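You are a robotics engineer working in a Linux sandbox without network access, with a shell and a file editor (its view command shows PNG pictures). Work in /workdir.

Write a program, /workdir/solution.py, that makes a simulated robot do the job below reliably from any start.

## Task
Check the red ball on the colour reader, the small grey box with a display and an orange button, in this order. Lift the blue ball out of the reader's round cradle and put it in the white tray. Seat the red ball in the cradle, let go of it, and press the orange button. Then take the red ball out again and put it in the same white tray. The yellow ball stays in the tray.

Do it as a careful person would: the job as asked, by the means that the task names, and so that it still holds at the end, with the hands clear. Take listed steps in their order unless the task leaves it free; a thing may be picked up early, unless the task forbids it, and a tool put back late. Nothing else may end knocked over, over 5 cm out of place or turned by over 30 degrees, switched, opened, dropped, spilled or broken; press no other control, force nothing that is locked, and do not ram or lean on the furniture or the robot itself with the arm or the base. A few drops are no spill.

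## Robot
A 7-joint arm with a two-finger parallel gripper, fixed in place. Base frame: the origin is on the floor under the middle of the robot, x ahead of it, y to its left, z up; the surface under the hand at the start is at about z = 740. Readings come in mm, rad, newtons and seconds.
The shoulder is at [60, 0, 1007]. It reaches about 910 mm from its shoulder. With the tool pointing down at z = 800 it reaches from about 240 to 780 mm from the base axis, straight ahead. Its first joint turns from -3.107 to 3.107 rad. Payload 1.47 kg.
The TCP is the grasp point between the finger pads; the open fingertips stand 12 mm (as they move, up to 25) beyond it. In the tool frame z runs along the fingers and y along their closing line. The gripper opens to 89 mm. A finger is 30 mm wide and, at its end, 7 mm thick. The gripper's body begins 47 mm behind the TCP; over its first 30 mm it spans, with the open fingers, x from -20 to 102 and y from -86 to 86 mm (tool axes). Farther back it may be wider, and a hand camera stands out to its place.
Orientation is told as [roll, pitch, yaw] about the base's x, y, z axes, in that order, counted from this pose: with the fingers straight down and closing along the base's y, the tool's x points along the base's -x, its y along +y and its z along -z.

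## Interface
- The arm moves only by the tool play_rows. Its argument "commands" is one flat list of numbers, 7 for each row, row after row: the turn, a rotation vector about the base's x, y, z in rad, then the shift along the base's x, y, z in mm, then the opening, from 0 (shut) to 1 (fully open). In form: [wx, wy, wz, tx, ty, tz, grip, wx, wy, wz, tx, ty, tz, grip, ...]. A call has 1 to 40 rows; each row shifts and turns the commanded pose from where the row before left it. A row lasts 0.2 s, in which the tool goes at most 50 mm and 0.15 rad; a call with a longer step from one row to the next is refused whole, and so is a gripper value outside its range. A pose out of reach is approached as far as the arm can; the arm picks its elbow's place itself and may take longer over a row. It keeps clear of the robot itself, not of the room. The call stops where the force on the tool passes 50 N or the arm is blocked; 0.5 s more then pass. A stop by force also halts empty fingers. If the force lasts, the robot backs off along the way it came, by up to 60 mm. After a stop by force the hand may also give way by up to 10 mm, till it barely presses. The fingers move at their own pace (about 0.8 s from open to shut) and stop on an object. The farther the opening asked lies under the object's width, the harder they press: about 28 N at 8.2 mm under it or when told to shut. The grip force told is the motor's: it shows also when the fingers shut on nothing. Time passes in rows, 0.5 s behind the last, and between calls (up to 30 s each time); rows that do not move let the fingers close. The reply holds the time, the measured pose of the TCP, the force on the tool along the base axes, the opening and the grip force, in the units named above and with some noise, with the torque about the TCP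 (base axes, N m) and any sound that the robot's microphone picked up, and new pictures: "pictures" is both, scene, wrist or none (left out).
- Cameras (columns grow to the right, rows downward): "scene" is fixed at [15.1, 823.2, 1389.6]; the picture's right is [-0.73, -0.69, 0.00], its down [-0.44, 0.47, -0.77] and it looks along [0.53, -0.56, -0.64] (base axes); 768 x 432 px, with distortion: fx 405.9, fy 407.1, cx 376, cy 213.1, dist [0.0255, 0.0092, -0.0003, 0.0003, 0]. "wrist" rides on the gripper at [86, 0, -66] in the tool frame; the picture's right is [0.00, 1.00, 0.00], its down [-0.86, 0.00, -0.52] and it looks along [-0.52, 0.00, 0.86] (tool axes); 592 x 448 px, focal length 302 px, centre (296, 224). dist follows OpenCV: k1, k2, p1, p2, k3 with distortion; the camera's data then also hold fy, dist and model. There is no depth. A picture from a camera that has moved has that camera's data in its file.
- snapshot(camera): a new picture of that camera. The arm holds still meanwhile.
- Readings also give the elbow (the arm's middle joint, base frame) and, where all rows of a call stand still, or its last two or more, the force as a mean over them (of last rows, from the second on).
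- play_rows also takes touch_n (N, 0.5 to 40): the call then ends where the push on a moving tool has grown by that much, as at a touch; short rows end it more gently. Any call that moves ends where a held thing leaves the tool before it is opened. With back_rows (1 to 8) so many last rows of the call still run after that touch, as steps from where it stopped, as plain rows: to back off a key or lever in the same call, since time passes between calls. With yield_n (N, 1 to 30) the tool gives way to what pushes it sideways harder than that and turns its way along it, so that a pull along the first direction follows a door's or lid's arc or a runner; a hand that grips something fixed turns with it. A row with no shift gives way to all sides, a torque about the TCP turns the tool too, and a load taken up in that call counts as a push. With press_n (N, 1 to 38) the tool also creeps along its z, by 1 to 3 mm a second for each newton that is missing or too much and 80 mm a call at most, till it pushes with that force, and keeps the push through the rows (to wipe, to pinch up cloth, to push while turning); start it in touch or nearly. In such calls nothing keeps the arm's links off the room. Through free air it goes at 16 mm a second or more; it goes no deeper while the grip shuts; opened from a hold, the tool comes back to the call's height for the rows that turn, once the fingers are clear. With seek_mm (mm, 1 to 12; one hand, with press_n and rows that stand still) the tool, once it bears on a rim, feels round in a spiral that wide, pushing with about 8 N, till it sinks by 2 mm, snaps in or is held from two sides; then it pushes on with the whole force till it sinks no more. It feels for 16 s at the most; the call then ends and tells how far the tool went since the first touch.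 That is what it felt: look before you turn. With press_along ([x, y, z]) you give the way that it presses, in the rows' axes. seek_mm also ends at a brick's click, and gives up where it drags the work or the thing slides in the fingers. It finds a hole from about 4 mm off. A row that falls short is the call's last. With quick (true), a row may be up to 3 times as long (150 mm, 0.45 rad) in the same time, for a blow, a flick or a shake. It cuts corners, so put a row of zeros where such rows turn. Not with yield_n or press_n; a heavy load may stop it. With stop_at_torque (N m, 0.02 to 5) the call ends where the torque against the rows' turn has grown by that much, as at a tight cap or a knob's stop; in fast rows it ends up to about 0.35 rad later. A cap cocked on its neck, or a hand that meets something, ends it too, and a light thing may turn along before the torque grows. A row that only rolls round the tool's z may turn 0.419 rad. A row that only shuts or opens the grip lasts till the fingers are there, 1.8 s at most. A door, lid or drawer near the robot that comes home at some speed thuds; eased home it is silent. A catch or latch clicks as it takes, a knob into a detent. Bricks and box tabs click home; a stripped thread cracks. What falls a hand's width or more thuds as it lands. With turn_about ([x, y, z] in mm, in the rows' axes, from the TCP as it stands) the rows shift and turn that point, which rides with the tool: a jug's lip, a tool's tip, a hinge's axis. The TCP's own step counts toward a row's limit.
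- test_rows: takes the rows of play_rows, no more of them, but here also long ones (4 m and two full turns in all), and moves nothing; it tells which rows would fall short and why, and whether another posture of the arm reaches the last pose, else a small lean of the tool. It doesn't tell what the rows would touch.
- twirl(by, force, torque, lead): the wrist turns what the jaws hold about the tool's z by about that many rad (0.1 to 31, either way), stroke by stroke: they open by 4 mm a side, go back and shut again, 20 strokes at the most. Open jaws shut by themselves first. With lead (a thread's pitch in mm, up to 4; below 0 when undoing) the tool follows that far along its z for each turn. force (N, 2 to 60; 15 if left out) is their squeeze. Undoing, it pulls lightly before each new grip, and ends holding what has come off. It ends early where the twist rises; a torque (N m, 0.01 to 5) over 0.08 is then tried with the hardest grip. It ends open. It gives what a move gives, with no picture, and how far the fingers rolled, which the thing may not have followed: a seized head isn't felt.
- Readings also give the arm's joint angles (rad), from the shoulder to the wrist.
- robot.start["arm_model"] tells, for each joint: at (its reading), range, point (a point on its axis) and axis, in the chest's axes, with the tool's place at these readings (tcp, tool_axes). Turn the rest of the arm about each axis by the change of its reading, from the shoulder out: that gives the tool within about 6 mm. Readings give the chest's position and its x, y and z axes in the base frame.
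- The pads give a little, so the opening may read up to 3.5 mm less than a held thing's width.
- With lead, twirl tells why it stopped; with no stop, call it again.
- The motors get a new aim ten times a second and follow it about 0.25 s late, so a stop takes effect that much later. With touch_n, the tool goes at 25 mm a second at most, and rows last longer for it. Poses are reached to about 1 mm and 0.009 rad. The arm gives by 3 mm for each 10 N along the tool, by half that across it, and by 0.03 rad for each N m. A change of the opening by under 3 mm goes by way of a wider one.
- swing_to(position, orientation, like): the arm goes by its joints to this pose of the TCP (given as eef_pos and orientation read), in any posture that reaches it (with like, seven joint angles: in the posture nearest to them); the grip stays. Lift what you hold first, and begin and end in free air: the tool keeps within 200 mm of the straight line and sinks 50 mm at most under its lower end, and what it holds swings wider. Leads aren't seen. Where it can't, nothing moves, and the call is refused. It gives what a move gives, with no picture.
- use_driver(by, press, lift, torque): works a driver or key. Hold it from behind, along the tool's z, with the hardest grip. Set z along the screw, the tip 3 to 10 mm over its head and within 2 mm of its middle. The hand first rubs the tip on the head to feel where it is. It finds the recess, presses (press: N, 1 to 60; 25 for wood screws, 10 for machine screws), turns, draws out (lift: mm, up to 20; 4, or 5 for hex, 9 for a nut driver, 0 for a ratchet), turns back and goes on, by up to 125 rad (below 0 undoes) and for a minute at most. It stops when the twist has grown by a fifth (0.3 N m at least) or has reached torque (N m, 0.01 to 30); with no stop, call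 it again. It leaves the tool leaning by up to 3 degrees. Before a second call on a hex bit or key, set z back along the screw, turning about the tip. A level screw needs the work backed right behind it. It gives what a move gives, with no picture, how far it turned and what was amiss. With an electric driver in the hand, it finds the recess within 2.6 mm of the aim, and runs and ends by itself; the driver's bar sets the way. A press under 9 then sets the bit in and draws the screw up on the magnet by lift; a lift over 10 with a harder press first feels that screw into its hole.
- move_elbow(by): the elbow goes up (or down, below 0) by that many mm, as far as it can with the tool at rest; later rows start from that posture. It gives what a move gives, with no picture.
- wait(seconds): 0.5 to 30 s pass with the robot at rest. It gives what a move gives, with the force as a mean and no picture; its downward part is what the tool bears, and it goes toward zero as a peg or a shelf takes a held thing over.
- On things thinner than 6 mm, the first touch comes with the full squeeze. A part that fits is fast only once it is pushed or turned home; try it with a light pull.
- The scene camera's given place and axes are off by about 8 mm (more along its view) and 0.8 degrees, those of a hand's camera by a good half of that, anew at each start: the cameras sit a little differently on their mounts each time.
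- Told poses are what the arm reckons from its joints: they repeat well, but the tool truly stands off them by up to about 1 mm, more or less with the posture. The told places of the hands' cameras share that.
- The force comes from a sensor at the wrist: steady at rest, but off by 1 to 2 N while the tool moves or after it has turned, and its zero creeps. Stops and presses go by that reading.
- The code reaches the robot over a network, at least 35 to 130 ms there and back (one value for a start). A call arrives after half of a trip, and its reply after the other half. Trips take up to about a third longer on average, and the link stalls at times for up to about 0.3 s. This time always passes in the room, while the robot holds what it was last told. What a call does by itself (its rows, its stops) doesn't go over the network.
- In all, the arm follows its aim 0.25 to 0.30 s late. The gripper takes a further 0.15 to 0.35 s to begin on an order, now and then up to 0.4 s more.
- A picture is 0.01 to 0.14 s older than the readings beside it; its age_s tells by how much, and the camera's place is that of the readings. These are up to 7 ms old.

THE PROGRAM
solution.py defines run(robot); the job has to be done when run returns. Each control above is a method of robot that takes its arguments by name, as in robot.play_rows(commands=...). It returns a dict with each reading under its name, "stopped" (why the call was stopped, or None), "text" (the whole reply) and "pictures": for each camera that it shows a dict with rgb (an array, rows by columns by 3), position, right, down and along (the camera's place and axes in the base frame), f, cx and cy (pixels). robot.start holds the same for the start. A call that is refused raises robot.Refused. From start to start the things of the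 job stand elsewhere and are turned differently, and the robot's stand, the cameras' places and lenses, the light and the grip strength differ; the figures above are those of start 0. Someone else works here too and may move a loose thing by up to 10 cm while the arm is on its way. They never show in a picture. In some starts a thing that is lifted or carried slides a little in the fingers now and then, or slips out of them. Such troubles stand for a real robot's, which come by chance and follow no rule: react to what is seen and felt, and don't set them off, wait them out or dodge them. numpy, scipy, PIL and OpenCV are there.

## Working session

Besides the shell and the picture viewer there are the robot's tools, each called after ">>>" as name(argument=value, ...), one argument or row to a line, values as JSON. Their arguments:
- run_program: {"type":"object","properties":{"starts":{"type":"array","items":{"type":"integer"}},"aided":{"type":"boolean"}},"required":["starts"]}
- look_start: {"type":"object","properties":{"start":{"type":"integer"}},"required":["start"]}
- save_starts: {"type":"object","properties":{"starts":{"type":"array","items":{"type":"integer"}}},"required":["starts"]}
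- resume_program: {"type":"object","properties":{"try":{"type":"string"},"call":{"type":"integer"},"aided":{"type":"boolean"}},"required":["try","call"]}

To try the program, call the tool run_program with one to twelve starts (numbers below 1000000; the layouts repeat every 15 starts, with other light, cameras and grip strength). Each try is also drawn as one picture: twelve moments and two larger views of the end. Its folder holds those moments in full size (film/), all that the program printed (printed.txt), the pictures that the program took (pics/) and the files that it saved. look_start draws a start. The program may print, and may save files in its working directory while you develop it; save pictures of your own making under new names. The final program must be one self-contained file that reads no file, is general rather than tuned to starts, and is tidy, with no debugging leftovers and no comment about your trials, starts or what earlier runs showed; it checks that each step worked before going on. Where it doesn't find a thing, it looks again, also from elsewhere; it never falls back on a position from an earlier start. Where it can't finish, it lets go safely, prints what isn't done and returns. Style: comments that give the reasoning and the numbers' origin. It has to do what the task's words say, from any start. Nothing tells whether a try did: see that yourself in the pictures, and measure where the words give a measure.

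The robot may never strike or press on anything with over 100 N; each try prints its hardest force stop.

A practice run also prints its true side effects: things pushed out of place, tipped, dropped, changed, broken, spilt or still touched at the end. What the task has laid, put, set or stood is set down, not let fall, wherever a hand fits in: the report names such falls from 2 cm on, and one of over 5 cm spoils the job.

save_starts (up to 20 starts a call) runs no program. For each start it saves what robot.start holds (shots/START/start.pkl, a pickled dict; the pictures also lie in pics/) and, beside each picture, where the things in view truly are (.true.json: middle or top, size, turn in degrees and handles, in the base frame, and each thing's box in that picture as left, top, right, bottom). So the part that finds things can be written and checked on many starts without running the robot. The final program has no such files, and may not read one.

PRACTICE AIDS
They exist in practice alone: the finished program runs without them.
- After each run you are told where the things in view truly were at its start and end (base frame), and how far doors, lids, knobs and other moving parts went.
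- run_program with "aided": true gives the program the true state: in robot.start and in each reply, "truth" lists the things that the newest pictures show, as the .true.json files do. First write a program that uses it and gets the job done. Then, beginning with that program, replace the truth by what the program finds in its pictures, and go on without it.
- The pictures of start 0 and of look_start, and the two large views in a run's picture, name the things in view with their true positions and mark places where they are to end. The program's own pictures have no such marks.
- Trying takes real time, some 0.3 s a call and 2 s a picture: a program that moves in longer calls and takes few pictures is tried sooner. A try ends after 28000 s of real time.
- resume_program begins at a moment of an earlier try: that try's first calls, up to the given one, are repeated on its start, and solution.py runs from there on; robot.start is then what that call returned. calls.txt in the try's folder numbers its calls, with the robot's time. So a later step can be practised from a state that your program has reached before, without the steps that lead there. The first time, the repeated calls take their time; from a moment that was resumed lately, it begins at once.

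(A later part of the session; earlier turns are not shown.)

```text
truly, at the end (base frame, mm): blue ball middle [409.0, 511.0, 770.0], turned -63.0 degrees; balls tray top [415.0, 526.0, 743.0], turned -41.0 degrees; red ball middle [371.0, 566.0, 770.0], turned 86.0 degrees; colour reader cradle top [516.0, 262.0, 762.0], turned -45.0 degrees; read button middle [492.0, 193.0, 764.0], slid to -0.0 (shut 0.0, open 2.0); yellow ball middle [476.0, 495.0, 770.0], turned -41.0 degrees; balls tray middle [415.0, 526.0, 757.0], turned -41.0 degrees; spare keyboard tab key middle [649.0, 688.0, 847.0], slid to -0.0 (shut 0.0, open 4.0); spare keyboard caps lock key middle [645.0, 682.0, 829.0], slid to -0.0 (shut 0.0, open 4.0); spare keyboard letter q key middle [664.0, 669.0, 847.0], slid to -0.0 (shut 0.0, open 4.0); colour reader middle [507.0, 253.0, 777.0], turned -45.0 degrees; spare keyboard letter a key middle [661.0, 662.0, 829.0], slid to -0.0 (shut 0.0, open 4.0); spare keyboard first shift key middle [643.0, 675.0, 811.0], slid to -0.0 (shut 0.0, open 4.0); spare keyboard letter w key middle [675.0, 654.0, 847.0], slid to -0.0 (shut 0.0, open 4.0); spare keyboard letter s key middle [673.0, 646.0, 829.0], slid to -0.0 (shut 0.0, open 4.0); spare keyboard first control key middle [632.0, 678.0, 794.0], slid to -0.0 (shut 0.0, open 4.0)
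truly, parts that move: read button slides from 0 (shut) to 2 (open) mm: -0 at the start, -0 to 1.5 on the way, -0 at the end; main keyboard first control key slides from 0 (shut) to 4 (open) mm: -0 at the start, -0 to -0 on the way, -0 at the end; main keyboard first shift key slides from 0 (shut) to 4 (open) mm: -0 at the start, -0 to -0 on the way, -0 at the end; main keyboard caps lock key slides from 0 (shut) to 4 (open) mm: -0 at the start, -0 to -0 on the way, -0 at the end; main keyboard first system key slides from 0 (shut) to 4 (open) mm: -0 at the start, -0 to -0 on the way, -0 at the end; main keyboard tab key slides from 0 (shut) to 4 (open) mm: -0 at the start, -0 to -0 on the way, -0 at the end; main keyboard grave key slides from 0 (shut) to 4 (open) mm: -0 at the start, -0 to -0 on the way, -0 at the end; main keyboard letter a key slides from 0 (shut) to 4 (open) mm: -0 at the start, -0 to -0 on the way, -0 at the end
Trying again: the blue ball met no support.
The reader shows RED.
Done: the red ball was checked and lies in the tray with the blue and the yellow one.

start 1008: the program ran to its end; ended at 99 s after 59 calls; force stops 0; side effects: none; picture: runs/018_start1008/film.png
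truly, at the start (base frame, mm): blue ball middle [516.0, 333.0, 788.0], turned -45.0 degrees; balls tray top [463.0, 511.0, 743.0], turned -117.0 degrees; red ball middle [663.0, 213.0, 766.0], turned -45.0 degrees; colour reader cradle top [516.0, 333.0, 762.0], turned -45.0 degrees; read button middle [492.0, 263.0, 764.0], slid to -0.0 (shut 0.0, open 2.0); colour reader middle [507.0, 324.0, 777.0], turned -45.0 degrees; yellow ball middle [449.0, 444.0, 770.0], turned -117.0 degrees; main keyboard first control key middle [641.0, 48.0, 757.0], slid to -0.0 (shut 0.0, open 4.0); main keyboard grave key middle [675.0, 116.0, 757.0], slid to -0.0 (shut 0.0, open 4.0); main keyboard tab key middle [670.0, 97.0, 757.0], slid to -0.0 (shut 0.0, open 4.0); main keyboard caps lock key middle [663.0, 79.0, 757.0], slid to -0.0 (shut 0.0, open 4.0); main keyboard escape key middle [688.0, 139.0, 757.0], slid to -0.0 (shut 0.0, open 4.0); main keyboard first shift key middle [658.0, 60.0, 757.0], slid to -0.0 (shut 0.0, open 4.0); main keyboard digit one key middle [692.0, 106.0, 757.0], slid to -0.0 (shut 0.0, open 4.0); main keyboard first system key middle [662.0, 37.0, 757.0], slid to -0.0 (shut 0.0, open 4.0); main keyboard letter q key middle [691.0, 85.0, 757.0], slid to -0.0 (shut 0.0, open 4.0)
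truly, at the end (base frame, mm): blue ball middle [456.0, 508.0, 770.0], turned 19.0 degrees; balls tray top [463.0, 512.0, 743.0], turned -117.0 degrees; red ball middle [490.0, 564.0, 770.0], turned -47.0 degrees; colour reader cradle top [517.0, 333.0, 762.0], turned -45.0 degrees; read button middle [493.0, 264.0, 764.0], slid to -0.0 (shut 0.0, open 2.0); yellow ball middle [449.0, 445.0, 770.0], turned -117.0 degrees; balls tray middle [463.0, 512.0, 757.0], turned -117.0 degrees; colour reader middle [508.0, 324.0, 777.0], turned -45.0 degrees; spare mouse middle [699.0, 513.0, 758.0], turned -129.0 degrees; spare mouse second button middle [711.0, 485.0, 764.0], slid to -0.0 (shut 0.0, open 1.0); spare monitor screen middle [750.0, 585.0, 1083.0], turned to -0.0 degrees (shut 0.0, open 14.0); spare keyboard letter r key middle [698.0, 695.0, 847.0], slid to -0.0 (shut 0.0, open 4.0); spare mouse main button middle [729.0, 508.0, 764.0], slid to -0.0 (shut 0.0, open 1.0); spare keyboard letter f key middle [696.0, 687.0, 829.0], slid to -0.0 (shut 0.0, open 4.0); spare keyboard letter g key middle [707.0, 672.0, 829.0], slid to -0.0 (shut 0.0, open 4.0); spare keyboard letter d key middle [684.0, 702.0, 829.0], slid to -0.0 (shut 0.0, open 4.0)
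truly, parts that move: read button slides from 0 (shut) to 2 (open) mm: -0 at the start, -0 to 1.5 on the way, -0 at the end; main keyboard first control key slides from 0 (shut) to 4 (open) mm: -0 at the start, -0 to -0 on the way, -0 at the end; main keyboard grave key slides from 0 (shut) to 4 (open) mm: -0 at the start, -0 to -0 on the way, -0 at the end; main keyboard tab key slides from 0 (shut) to 4 (open) mm: -0 at the start, -0 to -0 on the way, -0 at the end; main keyboard caps lock key slides from 0 (shut) to 4 (open) mm: -0 at the start, -0 to -0 on the way, -0 at the end; main keyboard escape key slides from 0 (shut) to 4 (open) mm: -0 at the start, -0 to -0 on the way, -0 at the end; main keyboard first shift key slides from 0 (shut) to 4 (open) mm: -0 at the start, -0 to -0 on the way, -0 at the end; main keyboard digit one key slides from 0 (shut) to 4 (open) mm: -0 at the start, -0 to -0 on the way, -0 at the end
The reader shows RED.
Done: the red ball was checked and lies in the tray with the blue and the yellow one.

start 1009: the program ran to its end; ended at 99 s after 59 calls; force stops 0; side effects: none; picture: runs/018_start1009/film.png
truly, at the start (base frame, mm): blue ball middle [516.0, 262.0, 788.0], turned -45.0 degrees; balls tray top [437.0, 480.0, 743.0], turned -61.0 degrees; red ball middle [663.0, 143.0, 766.0], turned -45.0 degrees; colour reader cradle top [516.0, 262.0, 762.0], turned -45.0 degrees; read button middle [492.0, 193.0, 764.0], slid to -0.0 (shut 0.0, open 2.0); colour reader middle [507.0, 253.0, 777.0], turned -45.0 degrees; main keyboard first control key middle [641.0, -23.0, 757.0], slid to -0.0 (shut 0.0, open 4.0); main keyboard first shift key middle [658.0, -11.0, 757.0], slid to -0.0 (shut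 0.0, open 4.0); main keyboard caps lock key middle [663.0, 8.0, 757.0], slid to -0.0 (shut 0.0, open 4.0); main keyboard tab key middle [670.0, 26.0, 757.0], slid to -0.0 (shut 0.0, open 4.0); main keyboard grave key middle [676.0, 45.0, 757.0], slid to -0.0 (shut 0.0, open 4.0); main keyboard first system key middle [662.0, -34.0, 757.0], slid to -0.0 (shut 0.0, open 4.0); main keyboard escape key middle [688.0, 68.0, 757.0], slid to -0.0 (shut 0.0, open 4.0); main keyboard letter a key middle [686.0, -4.0, 757.0], slid to -0.0 (shut 0.0, open 4.0); main keyboard digit one key middle [692.0, 36.0, 757.0], slid to -0.0 (shut 0.0, open 4.0); main keyboard letter q key middle [691.0, 15.0, 757.0], slid to -0.0 (shut 0.0, open 4.0)
truly, at the end (base frame, mm): blue ball middle [422.0, 466.0, 770.0], turned -75.0 degrees; balls tray top [437.0, 480.0, 743.0], turned -61.0 degrees; red ball middle [409.0, 532.0, 770.0], turned 71.0 degrees; colour reader cradle top [516.0, 262.0, 762.0], turned -45.0 degrees; read button middle [492.0, 193.0, 764.0], slid to -0.0 (shut 0.0, open 2.0); yellow ball middle [485.0, 431.0, 770.0], turned -61.0 degrees; balls tray middle [437.0, 480.0, 757.0], turned -61.0 degrees; colour reader middle [507.0, 253.0, 777.0], turned -45.0 degrees; spare keyboard letter w key middle [675.0, 654.0, 847.0], slid to -0.0 (shut 0.0, open 4.0); spare keyboard letter s key middle [673.0, 646.0, 829.0], slid to -0.0 (shut 0.0, open 4.0); spare keyboard letter e key middle [687.0, 639.0, 847.0], slid to -0.0 (shut 0.0, open 4.0); spare keyboard letter a key middle [661.0, 662.0, 829.0], slid to -0.0 (shut 0.0, open 4.0); spare keyboard letter q key middle [664.0, 669.0, 847.0], slid to -0.0 (shut 0.0, open 4.0); spare keyboard letter d key middle [684.0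, 631.0, 829.0], slid to -0.0 (shut 0.0, open 4.0); spare keyboard letter z key middle [662.0, 650.0, 811.0], slid to -0.0 (shut 0.0, open 4.0); spare keyboard letter x key middle [673.0, 635.0, 811.0], slid to -0.0 (shut 0.0, open 4.0)
truly, parts that move: read button slides from 0 (shut) to 2 (open) mm: -0 at the start, -0 to 1.5 on the way, -0 at the end; main keyboard first control key slides from 0 (shut) to 4 (open) mm: -0 at the start, -0 to -0 on the way, -0 at the end; main keyboard first shift key slides from 0 (shut) to 4 (open) mm: -0 at the start, -0 to -0 on the way, -0 at the end; main keyboard caps lock key slides from 0 (shut) to 4 (open) mm: -0 at the start, -0 to -0 on the way, -0 at the end; main keyboard tab key slides from 0 (shut) to 4 (open) mm: -0 at the start, -0 to -0 on the way, -0 at the end; main keyboard grave key slides from 0 (shut) to 4 (open) mm: -0 at the start, -0 to -0 on the way, -0 at the end; main keyboard first system key slides from 0 (shut) to 4 (open) mm: -0 at the start, -0 to -0 on the way, -0 at the end; main keyboard escape key slides from 0 (shut) to 4 (open) mm: -0 at the start, -0 to -0 on the way, -0 at the end
The reader shows RED.
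Done: the red ball was checked and lies in the tray with the blue and the yellow one.

start 1010: the program ran to its end; ended at 113 s after 63 calls; force stops 0; side effects: none; picture: runs/018_start1010/film.png
truly, at the start (base frame, mm): blue ball middle [551.0, 368.0, 788.0], turned -45.0 degrees; balls tray top [370.0, 622.0, 743.0], turned -13.0 degrees; red ball middle [699.0, 249.0, 766.0], turned -45.0 degrees; colour reader cradle top [551.0, 368.0, 762.0], turned -45.0 degrees; read button middle [527.0, 299.0, 764.0], slid to -0.0 (shut 0.0, open 2.0); balls tray middle [370.0, 622.0, 757.0], turned -13.0 degrees; yellow ball middle [439.0, 625.0, 770.0], turned -13.0 degrees; colour reader middle [543.0, 359.0, 777.0], turned -45.0 degrees
truly, at the end (base frame, mm): blue ball middle [375.0, 617.0, 770.0], turned -47.0 degrees; balls tray top [370.0, 623.0, 743.0], turned -13.0 degrees; red ball middle [312.0, 635.0, 770.0], turned -37.0 degrees; colour reader cradle top [552.0, 368.0, 762.0], turned -45.0 degrees; read button middle [528.0, 299.0, 764.0], slid to -0.0 (shut 0.0, open 2.0); yellow ball middle [439.0, 626.0, 770.0], turned -13.0 degrees; balls tray middle [370.0, 623.0, 757.0], turned -13.0 degrees; link lead second plug middle [279.0, 866.0, 744.0], turned -152.0 degrees; colour reader middle [543.0, 359.0, 777.0], turned -45.0 degrees; spare keyboard caps lock key middle [681.0, 788.0, 829.0], slid to -0.0 (shut 0.0, open 4.0); spare keyboard first shift key middle [678.0, 781.0, 811.0], slid to -0.0 (shut 0.0, open 4.0); spare keyboard first control key middle [668.0, 784.0, 794.0], slid to -0.0 (shut 0.0, open 4.0); spare keyboard letter a key middle [697.0, 768.0, 829.0], slid to -0.0 (shut 0.0, open 4.0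); spare keyboard first system key middle [682.0, 765.0, 794.0], slid to -0.0 (shut 0.0, open 4.0); spare keyboard letter z key middle [697.0, 756.0, 811.0], slid to -0.0 (shut 0.0, open 4.0); spare keyboard letter s key middle [708.0, 753.0, 829.0], slid to -0.0 (shut 0.0, open 4.0)
truly, parts that move: read button slides from 0 (shut) to 2 (open) mm: -0 at the start, -0 to 1.5 on the way, -0 at the end; spare mouse second button slides from 0 (shut) to 1 (open) mm: -0 at the start, -0 to -0 on the way, -0 at the end; main keyboard escape key slides from 0 (shut) to 4 (open) mm: -0 at the start, -0 to -0 on the way, -0 at the end; spare mouse wheel turns from 0 (shut) to 360 (open) degrees: -0 at the start, -0 to -0 on the way, -0 at the end; spare mouse main button slides from 0 (shut) to 1 (open) mm: -0 at the start, -0 to -0 on the way, -0 at the end; spare monitor volume knob turns from 0 (shut) to 240 (open) degrees: 0 at the start, 0 to 0 on the way, 0 at the end; main keyboard first shift key slides from 0 (shut) to 4 (open) mm: -0 at the start, -0 to -0 on the way, -0 at the end; main keyboard grave key slides from 0 (shut) to 4 (open) mm: -0 at the start, -0 to -0 on the way, -0 at the end
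The reader shows RED.
Done: the red ball was checked and lies in the tray with the blue and the yellow one.

start 1011: the program ran to its end; ended at 107 s after 59 calls; force stops 0; side effects: none; picture: runs/018_start1011/film.png
truly, at the start (base frame, mm): blue ball middle [551.0, 297.0, 788.0], turned -45.0 degrees; balls tray top [428.0, 625.0, 743.0], turned -79.0 degrees; red ball middle [699.0, 178.0, 766.0], turned -45.0 degrees; colour reader cradle top [551.0, 297.0, 762.0], turned -45.0 degrees; read button middle [527.0, 228.0, 764.0], slid to -0.0 (shut 0.0, open 2.0); main keyboard first control key middle [676.0, 13.0, 757.0], slid to -0.0 (shut 0.0, open 4.0); main keyboard first shift key middle [694.0, 25.0, 757.0], slid to -0.0 (shut 0.0, open 4.0); main keyboard caps lock key middle [699.0, 44.0, 757.0], slid to -0.0 (shut 0.0, open 4.0); main keyboard first system key middle [697.0, 1.0, 757.0], slid to -0.0 (shut 0.0, open 4.0); main keyboard tab key middle [706.0, 61.0, 757.0], slid to -0.0 (shut 0.0, open 4.0); colour reader middle [543.0, 288.0, 777.0], turned -45.0 degrees; main keyboard grave key middle [711.0, 80.0, 757.0], slid to -0.0 (shut 0.0, open 4.0); main keyboard letter a key middle [722.0, 31.0, 757.0], slid to -0.0 (shut 0.0, open 4.0); main keyboard letter z key middle [721.0, 10.0, 757.0], slid to -0.0 (shut 0.0, open 4.0); main keyboard first alt key middle [718.0, -10.0, 757.0], slid to -0.0 (shut 0.0, open 4.0); main keyboard letter q key middle [727.0, 50.0, 757.0], slid to -0.0 (shut 0.0, open 4.0)
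truly, at the end (base frame, mm): blue ball middle [411.0, 616.0, 770.0], turned -94.0 degrees; balls tray top [428.0, 625.0, 743.0], turned -79.0 degrees; red ball middle [417.0, 683.0, 770.0], turned 65.0 degrees; colour reader cradle top [552.0, 297.0, 762.0], turned -45.0 degrees; read button middle [528.0, 228.0, 764.0], slid to -0.0 (shut 0.0, open 2.0); yellow ball middle [459.0, 564.0, 770.0], turned -79.0 degrees; balls tray middle [428.0, 625.0, 757.0], turned -79.0 degrees; spare keyboard grave key middle [687.0, 731.0, 865.0], slid to -0.0 (shut 0.0, open 4.0); spare keyboard tab key middle [685.0, 724.0, 847.0], slid to -0.0 (shut 0.0, open 4.0); link lead second plug middle [280.0, 795.0, 744.0], turned -152.0 degrees; spare keyboard escape key middle [694.0, 737.0, 890.0], slid to -0.0 (shut 0.0, open 4.0); spare keyboard caps lock key middle [681.0, 718.0, 829.0], slid to -0.0 (shut 0.0, open 4.0); spare keyboard first shift key middle [679.0, 710.0, 811.0], slid to -0.0 (shut 0.0, open 4.0); spare keyboard first control key middle [668.0, 714.0, 794.0], slid to -0.0 (shut 0.0, open 4.0); spare keyboard letter a key middle [697.0, 697.0, 829.0], slid to -0.0 (shut 0.0, open 4.0); spare keyboard function one key middle [717.0, 707.0, 890.0], slid to -0.0 (shut 0.0, open 4.0)
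truly, parts that move: read button slides from 0 (shut) to 2 (open) mm: -0 at the start, -0 to 1.5 on the way, -0 at the end; main keyboard first control key slides from 0 (shut) to 4 (open) mm: -0 at the start, -0 to -0 on the way, -0 at the end; main keyboard first shift key slides from 0 (shut) to 4 (open) mm: -0 at the start, -0 to -0 on the way, -0 at the end; main keyboard caps lock key slides from 0 (shut) to 4 (open) mm: -0 at the start, -0 to -0 on the way, -0 at the end; main keyboard first system key slides from 0 (shut) to 4 (open) mm: -0 at the start, -0 to -0 on the way, -0 at the end; main keyboard tab key slides from 0 (shut) to 4 (open) mm: -0 at the start, -0 to -0 on the way, -0 at the end; main keyboard grave key slides from 0 (shut) to 4 (open) mm: -0 at the start, -0 to -0 on the way, -0 at the end; main keyboard letter a key slides from 0 (shut) to 4 (open) mm: -0 at the start, -0 to -0 on the way, -0 at the end
The reader shows RED.
Done: the red ball was checked and lies in the tray with the blue and the yellow one.
```

```bash
cd /workdir && cat runs/018_start1007/calls.txt | cut -c1-260 | head -50; ls runs/018_start1007 runs/018_start1007/pics runs/018_start1007/film
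```

```text
1 2.2 s swing_to
2 2.3 s snapshot
3 5.8 s play_rows
4 5.8 s snapshot
5 9.3 s play_rows
6 9.4 s snapshot
7 12.4 s play_rows
8 12.4 s snapshot
9 15.3 s play_rows
10 17.8 s play_rows
11 17.8 s snapshot
12 19.1 s play_rows
13 19.1 s snapshot
14 21.9 s play_rows
15 23.5 s play_rows
16 25.1 s play_rows
17 29.7 s play_rows
18 29.8 s snapshot
19 35.8 s play_rows
20 38.3 s play_rows
21 39.3 s play_rows
22 39.4 s snapshot
23 45.4 s play_rows
24 46.8 s play_rows
25 48.4 s play_rows
26 48.5 s snapshot
27 50.0 s play_rows
28 53.8 s play_rows
29 53.8 s snapshot
30 56.1 s play_rows
31 56.2 s snapshot
32 59.0 s play_rows
33 60.6 s play_rows
34 62.6 s play_rows
35 65.8 s play_rows
36 65.9 s snapshot
37 70.8 s play_rows
38 72.4 s play_rows
39 73.8 s play_rows
40 73.8 s snapshot
41 76.1 s play_rows
42 77.5 s play_rows
43 77.5 s snapshot
44 83.1 s play_rows
45 84.5 s play_rows
46 86.1 s wait
47 86.2 s snapshot
48 88.2 s play_rows
49 89.6 s play_rows
50 89.7 s snapshot
runs/018_start1007:
calls.txt
film
film.png
pics
printed.txt
solution.py

runs/018_start1007/film:
00_0s.png
01_12s.png
02_18s.png
03_30s.png
04_45s.png
05_54s.png
06_66s.png
07_72s.png
08_83s.png
09_94s.png
10_102s.png
11_112s.png

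runs/018_start1007/pics:
000_scene.json
000_scene.png
000_wrist.json
000_wrist.png
002_wrist.json
002_wrist.png
005_wrist.json
005_wrist.png
007_wrist.json
007_wrist.png
010_wrist.json
010_wrist.png
014_wrist.json
014_wrist.png
016_wrist.json
016_wrist.png
023_wrist.json
023_wrist.png
028_wrist.json
028_wrist.png
033_wrist.json
033_wrist.png
037_wrist.json
037_wrist.png
039_wrist.json
039_wrist.png
046_wrist.json
046_wrist.png
051_wrist.json
051_wrist.png
055_wrist.json
055_wrist.png
060_wrist.json
060_wrist.png
064_wrist.json
064_wrist.png
066_wrist.json
066_wrist.png
073_wrist.json
073_wrist.png
078_wrist.json
078_wrist.png
080_wrist.json
080_wrist.png
```

```bash
cd /workdir && sed -n 400,740p solution.py
```

```text
    """Mount errors of both cameras from sightings of things of known height.

    A mount's error turns with the wrist while the things stay put, so pictures from
    several wrist angles tell them apart.  The loss is robust: a thing that was moved
    between two pictures hardly counts.
    """
    cameras, things = ("wrist", "scene"), sorted({s.thing for s in sightings})
    # The stated errors: 0.8 degrees and 8 mm for the scene camera, a good half for the wrist's.
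    spread = np.repeat([0.009, 5.0, 0.014, 8.0], 3)
    first = {}
    for s in sightings:
        view = View(s.picture, np.zeros(6))
        first[s.thing] = view.hit(unit(view.axes @ s.local), s.height)[:2]

    def residuals(x):
        fixes = dict(zip(cameras, (x[:12] * spread).reshape(2, 6)))
        places = dict(zip(things, x[12:].reshape(-1, 2)))
        out = [x[:12]]
        for s in sightings:
            view = View(s.picture, fixes[s.camera])
            local = (at_height(places[s.thing], s.height) - view.origin) @ view.axes
            out.append((unit(local) - unit(s.local)) * view.focal[0] / 0.7)  # good to 0.7 pixel
        return np.concatenate(out)

    x = np.concatenate([np.zeros(12)] + [first[thing] for thing in things])
    for scale in (6.0, 2.0):
        x = optimize.least_squares(residuals, x, loss="cauchy", f_scale=scale, max_nfev=15).x
    return dict(zip(cameras, (x[:12] * spread).reshape(2, 6)))


# ---------------------------------------------------------------- moving

SHOULDER = np.array([60.0, 0.0, 1007.0])
FINGERS_DOWN = np.diag([-1.0, 1.0, -1.0])  # the tool's axes at orientation zero
CAMERA_OUT = 102.0       # how far the hand's camera stands out sideways
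MAX_ROLL = 2.6           # the last joint ends at 3.05; the rest allows for a swung elbow
FINGER_HALF = np.array([15.0, 6.0])  # half width, and half thickness just behind the tip

# The cradle's ring is as wide as a ball and ends 16 mm under its middle.  With the TCP
# 11 mm over that middle the tips stay 4 mm above the ring instead of clamping the reader.
GRIP_DEPTH = 11.0
OPEN_GAP = 72.0          # 10 mm of room on either side of a ball
RELEASE_GAP = 64.0       # narrower, for the tray's walls
GRIP_GAP = 42.0          # 10 mm under the ball's width gives the full squeeze
HELD_GAPS = (46.0, 53.3)  # a ball reads 51.6, or less near the tips; the ring reads 54.8

CARRY_Z = DESK + 125     # a held ball clears the 75 mm tower by 13
LOOK_Z = DESK + 150      # the hand's camera sees a ball with all that is near it
SURVEY_Z = DESK + 220    # it sees the whole tray


def bearing(place):
    return np.arctan2(place[1] - SHOULDER[1], place[0] - SHOULDER[0])


def lean_at(place):
    """The least outward lean of the tool that brings a place within easy reach.

    By the arm model the wrist lies 247 behind the TCP and 76 towards the base, and
    gets 649 from the shoulder; 625 keeps the elbow a little bent.
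    """
    leans = np.arange(0, 0.8, 0.004)
    out = apart(place, SHOULDER) - 247 * np.sin(leans) - 76 * np.cos(leans)
    up = place[2] - SHOULDER[2] + 247 * np.cos(leans) - 76 * np.sin(leans)
    return leans[np.argmin(np.maximum(np.hypot(out, up), 625))]


def tool_axes(place, facing):
    """The tool's axes at a place.  `facing` is the direction in which its camera stands out."""
    lean = Rotation.from_rotvec(lean_at(place) * at_height(heading(bearing(place) - np.pi / 2), 0))
    return (lean * Rotation.from_euler("z", facing + np.pi)).as_matrix() @ FINGERS_DOWN


def tcp_for(point, facing, offset):
    """The TCP's place that puts `offset` (tool axes) on a point.  The lean depends on the result."""
    place = point
    for _ in range(4):
        place = point - tool_axes(place, facing) @ offset
    return place


def facings_at(place):
    """All facings that the last joint allows; it is centred with the camera away from the base."""
    return bearing(place) + np.linspace(-MAX_ROLL, MAX_ROLL, 105)


class Arm:
    """Straight moves in terms of place and facing, and pictures with corrected cameras."""

    def __init__(self, robot):
        self.robot = robot
        self.fixes = {"wrist": np.zeros(6), "scene": np.zeros(6)}
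        self._note(robot.start)
        self.asked_gap = min(self.gap, 89.0)

    def _note(self, reply):
        self.reply = reply
        self.pictures = dict(reply.get("pictures") or {})
        self.place = np.array(reply["eef_pos"], float)
        self.axes = Rotation.from_euler("xyz", reply["orientation"]).as_matrix() @ FINGERS_DOWN
        self.gap = reply["finger_gap"]
        # The facing is kept unwrapped, so that no turn runs through the last joint's stop.
        rough = bearing(self.place) - reply["joint angles"][6]
        self.facing = rough + wrap(np.arctan2(self.axes[1, 0], self.axes[0, 0]) - rough)

    @property
    def twisted(self):
        """Whether the first joint is so far round that it would end before the desk's left side."""
        return abs(self.reply["joint angles"][0] - bearing(self.place)) > 1.4

    @property
    def holding(self):
        return self.asked_gap == GRIP_GAP and HELD_GAPS[0] < self.gap < HELD_GAPS[1]

    def heard(self, sound):
        return sound in (self.reply.get("heard") or "")

    def view(self, camera):
        """A picture taken since the last move, with the hand and its load masked out."""
        if camera not in self.pictures:
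            self.pictures[camera] = self.robot.snapshot(camera=camera)["pictures"][camera]
        view = View(self.pictures[camera], self.fixes[camera])
        if camera == "wrist":
            inner, tip = self.gap / 2 - 3, tip_length(self.gap) + 3  # 3 mm of margin
            profile = ((inner, tip), (inner + 16, tip), (inner, -60), (inner + 53, -60))
            for side in (-1, 1):
                finger = np.array([(x, side * y, z) for x in (-19, 19) for y, z in profile])
                view.hide(self.place + finger @ self.axes.T)
            if self.holding:
                to_ball = self.place + GRIP_DEPTH * self.axes[:, 2] - view.origin
                angle = np.arcsin((BALL_R + 4) / np.linalg.norm(to_ball))
                view.hide(view.origin + cone_rays(unit(to_ball), [angle], 24)[:, 0])
        return view

    def _rows(self, target, facing, fractions):
        """Rows that pass through these fractions of the straight way to a pose."""
        rows, place, axes = [], self.place, self.axes
        for t in fractions:
            next_place = self.place + t * (target - self.place)
            next_axes = tool_axes(next_place, self.facing + t * (facing - self.facing))
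            turn = Rotation.from_matrix(next_axes @ axes.T).as_rotvec()
            pieces = int(np.linalg.norm(turn) / 0.149) + 1  # a row may turn 0.15 at most
            rows += [np.concatenate([turn, next_place - place]) / pieces] * pieces
            place, axes = next_place, next_axes
        return rows

    def _play(self, rows, **options):
        """Run rows, 40 to a call; tells why they were stopped, or None."""
        for first in range(0, len(rows), 40):
            commands = [float(x) for row in rows[first:first + 40] for x in (*row, self.asked_gap / 89)]
            try:
                self._note(self.robot.play_rows(commands=commands, **options))
            except self.robot.Refused as refusal:
                raise Trouble(f"a move was refused ({refusal})") from refusal
            if self.reply["stopped"]:
                break
        return self.reply["stopped"]

    def move(self, target, facing=None):
        """Go straight through free air, easing in and out; more slowly with a ball."""
        facing = self.facing if facing is None else facing
        loaded = self.holding
        step = 22 if loaded else 40  # mm a row, of the 50 allowed; the ramps take 1.3 times as many rows
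        count = int(1.3 * max(np.linalg.norm(target - self.place) / step, abs(facing - self.facing) / 0.13)) + 2
        speeds = np.minimum(np.minimum(np.arange(count) + 1, count - np.arange(count)), max(1, 0.22 * count))
        stopped = self._play(self._rows(target, facing, np.cumsum(speeds) / speeds.sum()))
        if loaded and not self.holding:
            raise Trouble("the ball slipped out of the fingers")
        if stopped or np.linalg.norm(target - self.place) > 8:
            raise Trouble(f"a move ended early ({stopped or 'out of reach'})")

    def rise(self, z):
        if self.place[2] < z - 5:
            self.move(at_height(self.place, z))

    def travel(self, target, facing=None):
        """Go somewhere above everything on the working part of the desk."""
        self.rise(CARRY_Z)
        self.move(target, facing)

    def swing(self, target, facing):
        """Go to a high place by the joints, ending with the elbow up and the arm untwisted."""
        self.rise(SURVEY_Z)
        orientation = Rotation.from_matrix(tool_axes(target, facing) @ FINGERS_DOWN).as_euler("xyz")
        upright = np.array([bearing(target), 0.3, 0, 1.6, 0, 1.2, bearing(target) - facing])  # at mid reach
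        try:
            self._note(self.robot.swing_to(position=target.tolist(), orientation=orientation.tolist(),
                                           like=upright.tolist()))
        except self.robot.Refused:
            self.move(target, facing)
        if self.reply["stopped"]:
            raise Trouble(f"a swing ended early ({self.reply['stopped']})")

    def feel(self, target, force, slow=0.0):
        """Go straight until a touch of that force; tells whether there was one.

        The last `slow` mm are run at 7 mm/s, so that the arm's lag of 0.3 s adds only 2 mm.
        """
        loaded = self.holding
        length = np.linalg.norm(target - self.place)
        fast = max(length - slow, 1.0)
        marks = np.concatenate([np.linspace(0, fast, int(fast / 20) + 2)[1:], np.arange(fast, length, 1.4)[1:]])
        stopped = self._play(self._rows(target, self.facing, marks / length), touch_n=force)
        if loaded and not self.holding:
            raise Trouble("the ball slipped out of the fingers")
        return bool(stopped)

    def fingers(self, gap):
        if gap != self.asked_gap:
            self.asked_gap = gap
            self._play([np.zeros(6)] * 2)

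    def wait(self, seconds):
        self._note(self.robot.wait(seconds=seconds))


# ---------------------------------------------------------------- planning

def finger_clearance(points, middle, facing, gap):
    """Distance, seen from above, from points to the space that the fingers sweep beside a ball."""
    local = np.abs(Frame(np.zeros(2), facing).to_local(points - middle))
    outer = gap / 2 + 2 * FINGER_HALF[1]
    return box_distance(local, [0, (outer + BALL_R) / 2], [FINGER_HALF[0], (outer - BALL_R) / 2])


def room_in_tray(spots, facings, balls):
    """Least gap that a ball and the opening fingers keep from the walls and from other balls.

    All in the tray's frame.  Gives the walls' part shaped (facing, spot) and the balls'
    part shaped (facing, spot, ball).
    """
    corner = np.array([FINGER_HALF[0], RELEASE_GAP / 2 + 2 * FINGER_HALF[1]])
    to_walls, to_balls = [], []
    for facing in facings:
        extent = np.maximum(corner @ np.abs(Frame(np.zeros(2), facing).axes()), BALL_R)
        to_walls.append((TRAY_INNER - np.abs(spots) - extent).min(axis=1))
        to_fingers = finger_clearance(balls, spots[:, None], facing, RELEASE_GAP)
        to_balls.append(np.minimum(to_fingers, apart(balls, spots[:, None]) - BALL_R) - BALL_R)
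    return np.array(to_walls), np.array(to_balls)


# ---------------------------------------------------------------- the job

class Job:
    def __init__(self, robot):
        self.arm = Arm(robot)
        self.balls = {}        # colour -> middle, as last seen
        self.reader = None
        self.tray = None
        self.desk = None       # the reader's first pose; its y points to the back of the desk
        self.taken = None      # place and facing at which the ball in the hand was picked

    # ---- knowing where things are

    def in_tray(self, place):
        return self.tray is not None and box_distance(self.tray.to_local(place), 0, TRAY_INNER) < -15

    def on_reader(self, place):
        return self.reader is not None and box_distance(self.reader.to_local(place), *READER_BODY) < 0

    def sight(self, view, colour):
        """Note and return where a resting ball shows in a picture; None if it doesn't."""
        middle = find_ball(view, colour)
        if middle is None:
            return None
        if np.linalg.norm(middle - view.origin) < 300:  # near enough to trust the size to 6 mm
            raised = middle[2] > (IN_TRAY + IN_CRADLE) / 2
        else:
            raised = self.on_reader(on_level(view, middle, IN_CRADLE))
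        if raised:
            z = IN_CRADLE
        elif colour == "yellow" or self.in_tray(on_level(view, middle, IN_TRAY)):
            z = IN_TRAY
        else:
            z = ON_DESK
        self.balls[colour] = on_level(view, middle, z)
        return self.balls[colour]

    def awkwardness(self, place, facings):
        """Cost of each facing at a place, on the scale of mm of clearance given up."""
        cost = 0.5 * np.abs(facings - self.arm.facing)
        # A leaning tool dips what is on its near side: the camera may sink 15 mm, a finger 8.
        roll, dip = facings - bearing(place), np.sin(lean_at(place))
        cost += 2 * np.maximum(-CAMERA_OUT * dip * np.cos(roll) - 15, 0)
        cost += 4 * np.maximum(45 * dip * np.abs(np.sin(roll)) - 8, 0)
        if self.desk is not None:
            # The screens begin some 300 mm behind the reader; the camera is turned away from them.
            behind = self.desk.to_local(place[:2] + CAMERA_OUT * heading(facings))[:, 1]
            cost += 0.2 * np.maximum(behind - 230, 0)
        return cost

    def look_from(self, place, z):
        """A wrist picture from above a place."""
        target = at_height(place, z)
        facings = facings_at(target)
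        self.arm.travel(target, facings[self.awkwardness(target, facings).argmin()])
        return self.arm.view("wrist")

    def views(self, last_place):
        """Pictures in which to look for a thing: from here, from above its last place, then all round.

        `last_place` is a function, because each picture may bring a better guess.
        """
        yield self.arm.view("wrist")
        yield self.arm.view("scene")
        for back, z in ((30, SURVEY_Z), (90, SURVEY_Z + 60)):
            place = last_place()
            if place is not None:
                yield self.look_from(place[:2] - back * heading(bearing(place)), z)
                yield self.arm.view("scene")
        # Arcs over the desk's near edge, where the air is free: first looking outward, then sideways.
        side = np.copysign(1, self.arm.facing - bearing(self.arm.place))
        for radius, roll, angles in ((400, MAX_ROLL, (0.6, 1.3, -0.1)), (520, 1.2, (0.1, 0.6, 1.1, 1.5))):
            for angle in angles:
                place = SHOULDER[:2] + radius * heading(angle)
                self.arm.swing(at_height(place, SURVEY_Z + 80), angle + side * roll)
                yield self.arm.view("wrist")
                yield self.arm.view("scene")

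    def locate_ball(self, colour):
        for view in self.views(lambda: self.balls.get(colour)):
            if self.sight(view, colour) is not None:
                return
        raise Missing(f"the {colour} ball is nowhere to be seen")

    def locate_tray(self):
        """The yellow ball stays in the tray and so marks it."""
        for view in self.views(lambda: self.balls.get("yellow")):
            yellow = self.sight(view, "yellow")
            tray = None if yellow is None else find_tray(view, yellow)
            if tray is not None:
                self.update_tray(view, tray)
                return
        raise Missing("the tray is nowhere to be seen")

    def update_tray(self, view, tray):
        """Take over a new pose of the tray.  Its balls went with it, unless the picture knows better."""
        if self.tray is not None:
            tray = Frame(tray.xy, self.tray.yaw + wrap(2 * (tray.yaw - self.tray.yaw)) / 2)
        contents = {colour: self.tray.to_local(place) for colour, place in self.balls.items() if self.in_tray(place)}
        self.tray = tray
```

```bash
cd /workdir && sed -n 740,1071p solution.py
```

```text
        self.tray = tray
        for colour, local in contents.items():
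            self.balls[colour] = at_height(tray.to_base(local), IN_TRAY)
        for colour in list(self.balls):
            self.sight(view, colour)

    def seated(self, view, colour):
        """Whether the picture shows this ball in the cradle; if so the reader's pose is renewed."""
        ball, button = self.sight(view, colour), find_button(view)
        if ball is None or button is None or ball[2] != IN_CRADLE:
            return False
        reader = reader_frame(ball, button)
        if abs(apart(ball, button) - np.linalg.norm(BUTTON_AT)) > 7:
            return False
        # A ball elsewhere on the panel could be as far from the button, but the display
        # would then not lie where this pose puts it.
        unmoved = self.reader is not None and apart(reader.xy, self.reader.xy) < 7
        if not unmoved and read_display(view, reader) is None:
            return False
        self.reader = reader
        return True

    def locate_empty_cradle(self):
        """Find the button, then the ring at its known distance from it."""
        spokes = heading(np.arange(0, 2 * np.pi, 0.015))
        circle = np.concatenate([(np.linalg.norm(BUTTON_AT) + d) * spokes for d in np.arange(-4, 4.1)])
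        for view in self.views(lambda: self.reader.xy):
            button = find_button(view)
            ring = None if button is None else find_ring(view, button[:2] + circle)
            if ring is not None:
                self.reader = reader_frame(ring, button)
                return
        raise Missing("the reader's empty cradle is nowhere to be seen")

    def survey(self):
        """Calibrate the cameras over the reader, then find the reader and the tray."""
        arm = self.arm
        pictures = [(camera, arm.view(camera)) for camera in ("scene", "wrist")]
        self.locate_ball("blue")
        side = np.copysign(1, arm.facing - bearing(arm.place))
        # The arm may begin twisted, so the first of these moves is made by the joints.
        for go, roll, z in ((arm.swing, 2.4, SURVEY_Z), (arm.move, 1.2, SURVEY_Z + 30), (arm.move, 0.0, LOOK_Z)):
            place = self.balls["blue"]
            go(at_height(place, z), bearing(place) + side * roll)
            pictures.append(("wrist", arm.view("wrist")))
            if self.sight(pictures[-1][1], "blue") is None:
                raise Trouble("the blue ball is no longer where it was seen")

        sightings = []
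        for camera, view in pictures:
            for thing, z in (("blue", IN_CRADLE), ("red", ON_DESK), ("yellow", IN_TRAY), ("button", BUTTON_Z - 1)):
                middle = find_button(view) if thing == "button" else find_ball(view, thing)
                if middle is not None:
                    sightings.append(Sighting(camera, view.picture, thing, z, (middle - view.origin) @ view.axes))
        arm.fixes = calibrate(sightings)
        corrected = [View(view.picture, arm.fixes[camera]) for camera, view in pictures]
        places = {colour: [self.sight(view, colour) for view in corrected] for colour in BALLS}
        # With the mount's error removed, the three wrist angles agree to about 1 mm.
        if any(place is None or apart(place, self.balls["blue"]) > 4 for place in places["blue"][-3:]):
            raise Trouble("the calibration pictures disagree on the blue ball's place")

        if not self.seated(arm.view("wrist"), "blue"):
            raise Trouble("the reader doesn't show under the blue ball")
        self.desk = self.reader
        if "yellow" in self.balls:
            place = self.balls["yellow"]
            self.look_from(place[:2] - 30 * heading(bearing(place)), SURVEY_Z)
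        self.locate_tray()

    # ---- choosing how to grip and where to put

    def facing_at_reader(self):
        """Fingers closing across the reader, the only way that clears the tower."""
        place = at_height(self.reader.xy, IN_CRADLE)
        facings = bearing(place) + wrap(self.reader.yaw + np.array([1, -1]) * np.pi / 2 - bearing(place))
        return facings[np.abs(facings - bearing(place)).argmin()]

    def facing_for_grip(self, view, colour):
        """The facing at which the fingers stay clearest of whatever lies round a loose ball."""
        ball = self.balls[colour]
        points = ball[:2] + grid(np.arange(-84, 85, 3), np.arange(-84, 85, 3)).reshape(-1, 2)

        # Keyboards, mice and leads are under 0.3 times as bright as the desk; flat tape
        # and shadows are over 0.5 times.  They are sampled at half a keyboard's height.
        raised = at_height(points, DESK + 10)
        value = view.sample(np.where(view.unhidden, view.smooth.max(axis=2), np.nan), raised)
        off_axis = np.linalg.norm(np.cross(unit(raised - view.origin), ball - view.origin), axis=1)
        value[off_axis < BALL_R + 3] = np.nan
        weight = np.nan_to_num(np.clip((0.5 - value / np.nanpercentile(value, 75)) / 0.2, 0, 1))

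        # Known things count more.  The tower is padded as it reaches up to the fingers' links.
        solid = box_distance(self.reader.to_local(points), *READER_BODY) < 0
        solid |= box_distance(self.reader.to_local(points), *READER_TOWER) < 20
        solid |= np.abs(box_distance(self.tray.to_local(points), 0, TRAY_RIM)) < 4
        for other, place in self.balls.items():
            if other != colour:
                solid |= apart(points, place) < BALL_R
        weight[solid] = 3

        facings = facings_at(ball)
        crowding = [weight @ np.maximum(15 - finger_clearance(points, ball[:2], facing, OPEN_GAP), 0) ** 2
                    for facing in facings]
        return facings[(np.sqrt(crowding) / 3 + self.awkwardness(ball, facings)).argmin()]

    def spot_in_tray(self, leave_room):
        """Place and facing with the most room in the tray, for a further ball too if asked."""
        x, y = TRAY_INNER - BALL_R - 3
        spots = grid(np.arange(-x, x + 1, 5), np.arange(-y, y + 1, 5)).reshape(-1, 2)
        facings = facings_at(self.tray.xy)[::3]
        lying = np.array([self.tray.to_local(p) for p in self.balls.values() if self.in_tray(p)]).reshape(-1, 2)
        to_walls, to_balls = room_in_tray(spots, facings - self.tray.yaw, lying)
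        room = np.minimum(to_walls, to_balls.min(axis=2, initial=np.inf))
        merit = room
        if leave_room:
            to_this = room_in_tray(spots, facings - self.tray.yaw, spots)[1]
            merit = np.minimum(room, np.minimum(room[..., None], to_this).max(axis=(0, 1)))
        places = at_height(self.tray.to_base(spots), IN_TRAY)
        cost = np.array([self.awkwardness(place, facings) for place in places]).T
        # 12 mm of room is ample, and under 3 mm something might touch.
        score = np.minimum(merit, 12) + 10 * np.minimum(room - 3, 0) - cost
        f, s = np.unravel_index(score.argmax(), score.shape)
        return places[s], facings[f]

    # ---- handling a ball

    def pick(self, colour):
        """Take a ball from wherever it lies now."""
        arm = self.arm
        if arm.holding:
            return
        arm.fingers(OPEN_GAP)
        for _ in range(8):
            if colour not in self.balls:
                self.locate_ball(colour)
            expected = self.balls[colour]
            if self.on_reader(expected):
                arm.travel(at_height(expected, LOOK_Z), self.facing_at_reader())
            else:
                self.look_from(expected, LOOK_Z)
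            view = arm.view("wrist")
            ball = self.sight(view, colour)
            if ball is None or apart(ball, expected) > 25:
                self.locate_ball(colour)
                continue
            facing = self.facing_at_reader() if self.seated(view, colour) else self.facing_for_grip(view, colour)

            # A last look with the tips 20 mm over the ball shows that it still lies there at rest.
            arm.move(tcp_for(ball, facing, [0, 0, BALL_R + tip_length(OPEN_GAP) + 20]), facing)
            again = self.sight(arm.view("wrist"), colour)
            if again is not None and apart(again, ball) < 5:
                break
        else:
            raise Trouble(f"the {colour} ball doesn't stay put")

        if arm.feel(tcp_for(again, facing, [0, 0, GRIP_DEPTH]), force=4):
            raise Trouble(f"a finger met something on the way down to the {colour} ball")
        arm.fingers(GRIP_GAP)
        if not arm.holding:
            gap = arm.gap
            arm.fingers(OPEN_GAP)
            raise Trouble(f"the fingers shut to {gap:.0f} mm, which is not a ball")
        self.taken = (self.balls.pop(colour), facing)
        arm.rise(CARRY_Z)

    def set_down(self, colour, place, facing):
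        """Lower the held ball until it bears at the expected height, let go and rise."""
        arm = self.arm
        offset = find_held_ball(arm.view("wrist"), arm.place, arm.axes)  # it may have slid
        target = tcp_for(place, facing, offset)
        if apart(target, arm.place) > 3 or abs(facing - arm.facing) > 0.05:
            arm.travel(at_height(target, CARRY_Z), facing)
        touched = arm.feel(target - [0, 0, 8], force=3, slow=18)  # just over the sensor's 2 N of error
        # If the ball has slid far up, the fingertips bear first and it has a few mm left to sink.
        support = RING_Z if place[2] == IN_CRADLE else place[2] - BALL_R
        high = arm.place[2] - max(target[2], support + tip_length(arm.gap))
        if not touched or high > 6:
            raise Trouble(f"the {colour} ball bears {high:.0f} mm too high" if touched
                          else f"the {colour} ball met no support")
        arm.fingers(RELEASE_GAP)
        self.balls[colour] = place
        arm.rise(LOOK_Z)

    def check_tray(self):
        """Renew the tray and its balls from pictures; tells whether all was where it had been."""
        def marks():
            return [*self.tray.to_base([TRAY_RIM, -TRAY_RIM]), *(self.balls[colour][:2] for colour in contents)]

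        contents = [colour for colour, place in self.balls.items() if self.in_tray(place)]
        before = marks()
        view = self.arm.view("wrist")
        tray = confirm_tray(view, self.tray, sides_needed=2)
        if tray is None:  # a held ball can hide the corners from the hand's camera
            tray = confirm_tray(self.arm.view("scene"), self.tray, sides_needed=3)
        if tray is None:
            self.locate_tray()
        else:
            self.update_tray(view, tray)
        return apart(marks(), before).max() < 6

    # ---- the steps

    def put_in_tray(self, colour):
        """Set a ball down on a free spot of the tray, unless an earlier attempt has left it there."""
        arm = self.arm
        if colour in self.balls and self.in_tray(self.balls[colour]):
            self.look_from(self.tray.xy, LOOK_Z)
        else:
            self.pick(colour)
            for _ in range(6):
                place, facing = self.spot_in_tray(leave_room=colour == "blue")
                arm.travel(at_height(tcp_for(place, facing, [0, 0, GRIP_DEPTH]), CARRY_Z), facing)
                if self.check_tray():
                    break
            else:
                raise Trouble("the tray doesn't stay put")
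            self.set_down(colour, place, facing)
        self.check_tray()
        self.locate_ball(colour)
        if not self.in_tray(self.balls[colour]):
            raise Trouble(f"the {colour} ball doesn't lie in the tray")

    def seat_red(self):
        """Lower the red ball into the ring as seen from right above it, and let go."""
        arm = self.arm
        self.pick("red")
        near = grid(np.arange(-8, 8.1, 0.5), np.arange(-8, 8.1, 0.5)).reshape(-1, 2)
        for _ in range(4):
            arm.travel(at_height(self.reader.xy, CARRY_Z), self.facing_at_reader())
            ring = find_ring(arm.view("wrist"), self.reader.xy + near)
            if ring is not None:
                break
            self.locate_empty_cradle()
        else:
            raise Trouble("the cradle doesn't show under the hand")
        self.set_down("red", at_height(ring, IN_CRADLE), self.facing_at_reader())
        if not self.seated(arm.view("wrist"), "red"):
            raise Trouble("the red ball doesn't sit in the cradle")

    def press_button(self):
        """Press once with shut fingers, and leave the ball alone until the reader has answered."""
        arm = self.arm
        arm.rise(CARRY_Z)
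        for _ in range(4):
            button, facing = at_height(self.reader.to_base(BUTTON_AT), BUTTON_Z), self.facing_at_reader()
            arm.fingers(0.0)
            arm.travel(at_height(button, CARRY_Z), facing)
            if not self.seated(arm.view("wrist"), "red"):
                arm.fingers(OPEN_GAP)  # over the ball, shut fingers would hide the display
                self.locate_ball("red")
                if not self.seated(self.look_from(self.balls["red"], LOOK_Z), "red"):
                    self.seat_red()
            elif apart(self.reader.to_base(BUTTON_AT), button) < 5:
                break
        else:
            raise Trouble("the reader doesn't stay put")

        # The button travels 2 mm and clicks at under 6 N; 10 mm allow for the arm's give.
        button = at_height(self.reader.to_base(BUTTON_AT), BUTTON_Z - 10)
        arm.feel(tcp_for(button, facing, [0, 0, tip_length(0)]), force=7, slow=18)
        clicked = arm.heard("click")
        arm.rise(CARRY_Z)
        clicked |= arm.heard("click")

        # A reading takes about 2 s, during which the display shows three squares.
        for _ in range(4):
            arm.wait(1.0)
            view = arm.view("wrist")
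            if not self.seated(view, "red"):
                raise Trouble("after the press the red ball doesn't show in the cradle")
            shown = read_display(view, self.reader)
            if shown == "RED":
                print("The reader shows RED.")
                return
        if shown is not None or not clicked:
            raise Trouble(f"after the press the display shows {shown or 'nothing legible'}")
        print("The button clicked, but the display could not be read.")

    def check_result(self):
        """With the hand high above it, see all three balls in the tray."""
        self.look_from(self.tray.xy - 30 * heading(bearing(self.tray.xy)), SURVEY_Z)
        self.check_tray()
        for colour in BALLS:
            self.locate_ball(colour)
            if not self.in_tray(self.balls[colour]):
                self.put_in_tray(colour)
                raise Trouble(f"the {colour} ball had left the tray")

    # ---- running them

    def attempt(self, step, tries=6):
        """Run a step, and after trouble run it again from a fresh look."""
        for left in reversed(range(tries)):
            try:
                if self.arm.twisted and self.reader is not None:
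                    self.arm.swing(at_height(self.reader.xy, SURVEY_Z), self.facing_at_reader())
                return step()
            except Trouble as trouble:
                if not left:
                    raise
                print(f"Trying again: {trouble}.")

    def let_go_safely(self):
        """Set a ball that is still held down where it was taken, and lift the hand clear."""
        arm = self.arm
        try:
            if arm.holding:
                place, facing = self.taken
                lowest = tcp_for(at_height(place, ON_DESK - 12), facing, [0, 0, GRIP_DEPTH])
                arm.travel(at_height(lowest, CARRY_Z), facing)
                arm.feel(lowest, force=3, slow=45)  # slowly from 11 mm over the cradle on
                arm.fingers(RELEASE_GAP)
            arm.rise(LOOK_Z)
        except Trouble as trouble:
            print(f"While clearing the hand: {trouble}.")


def run(robot):
    job = Job(robot)
    steps = [("find the reader and the tray", job.survey),
             ("put the blue ball in the tray", lambda: job.put_in_tray("blue")),
             ("seat the red ball in the cradle", job.seat_red),
             ("press the orange button", job.press_button),
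             ("put the red ball in the tray", lambda: job.put_in_tray("red")),
             ("see all three balls in the tray", job.check_result)]
    for index, (name, step) in enumerate(steps):
        try:
            job.attempt(step)
        except (Trouble, Missing) as reason:
            job.let_go_safely()
            print(f"Stopped: {reason}. Not done: " + "; ".join(name for name, _ in steps[index:]) + ".")
            return
    print("Done: the red ball was checked and lies in the tray with the blue and the yellow one.")
```

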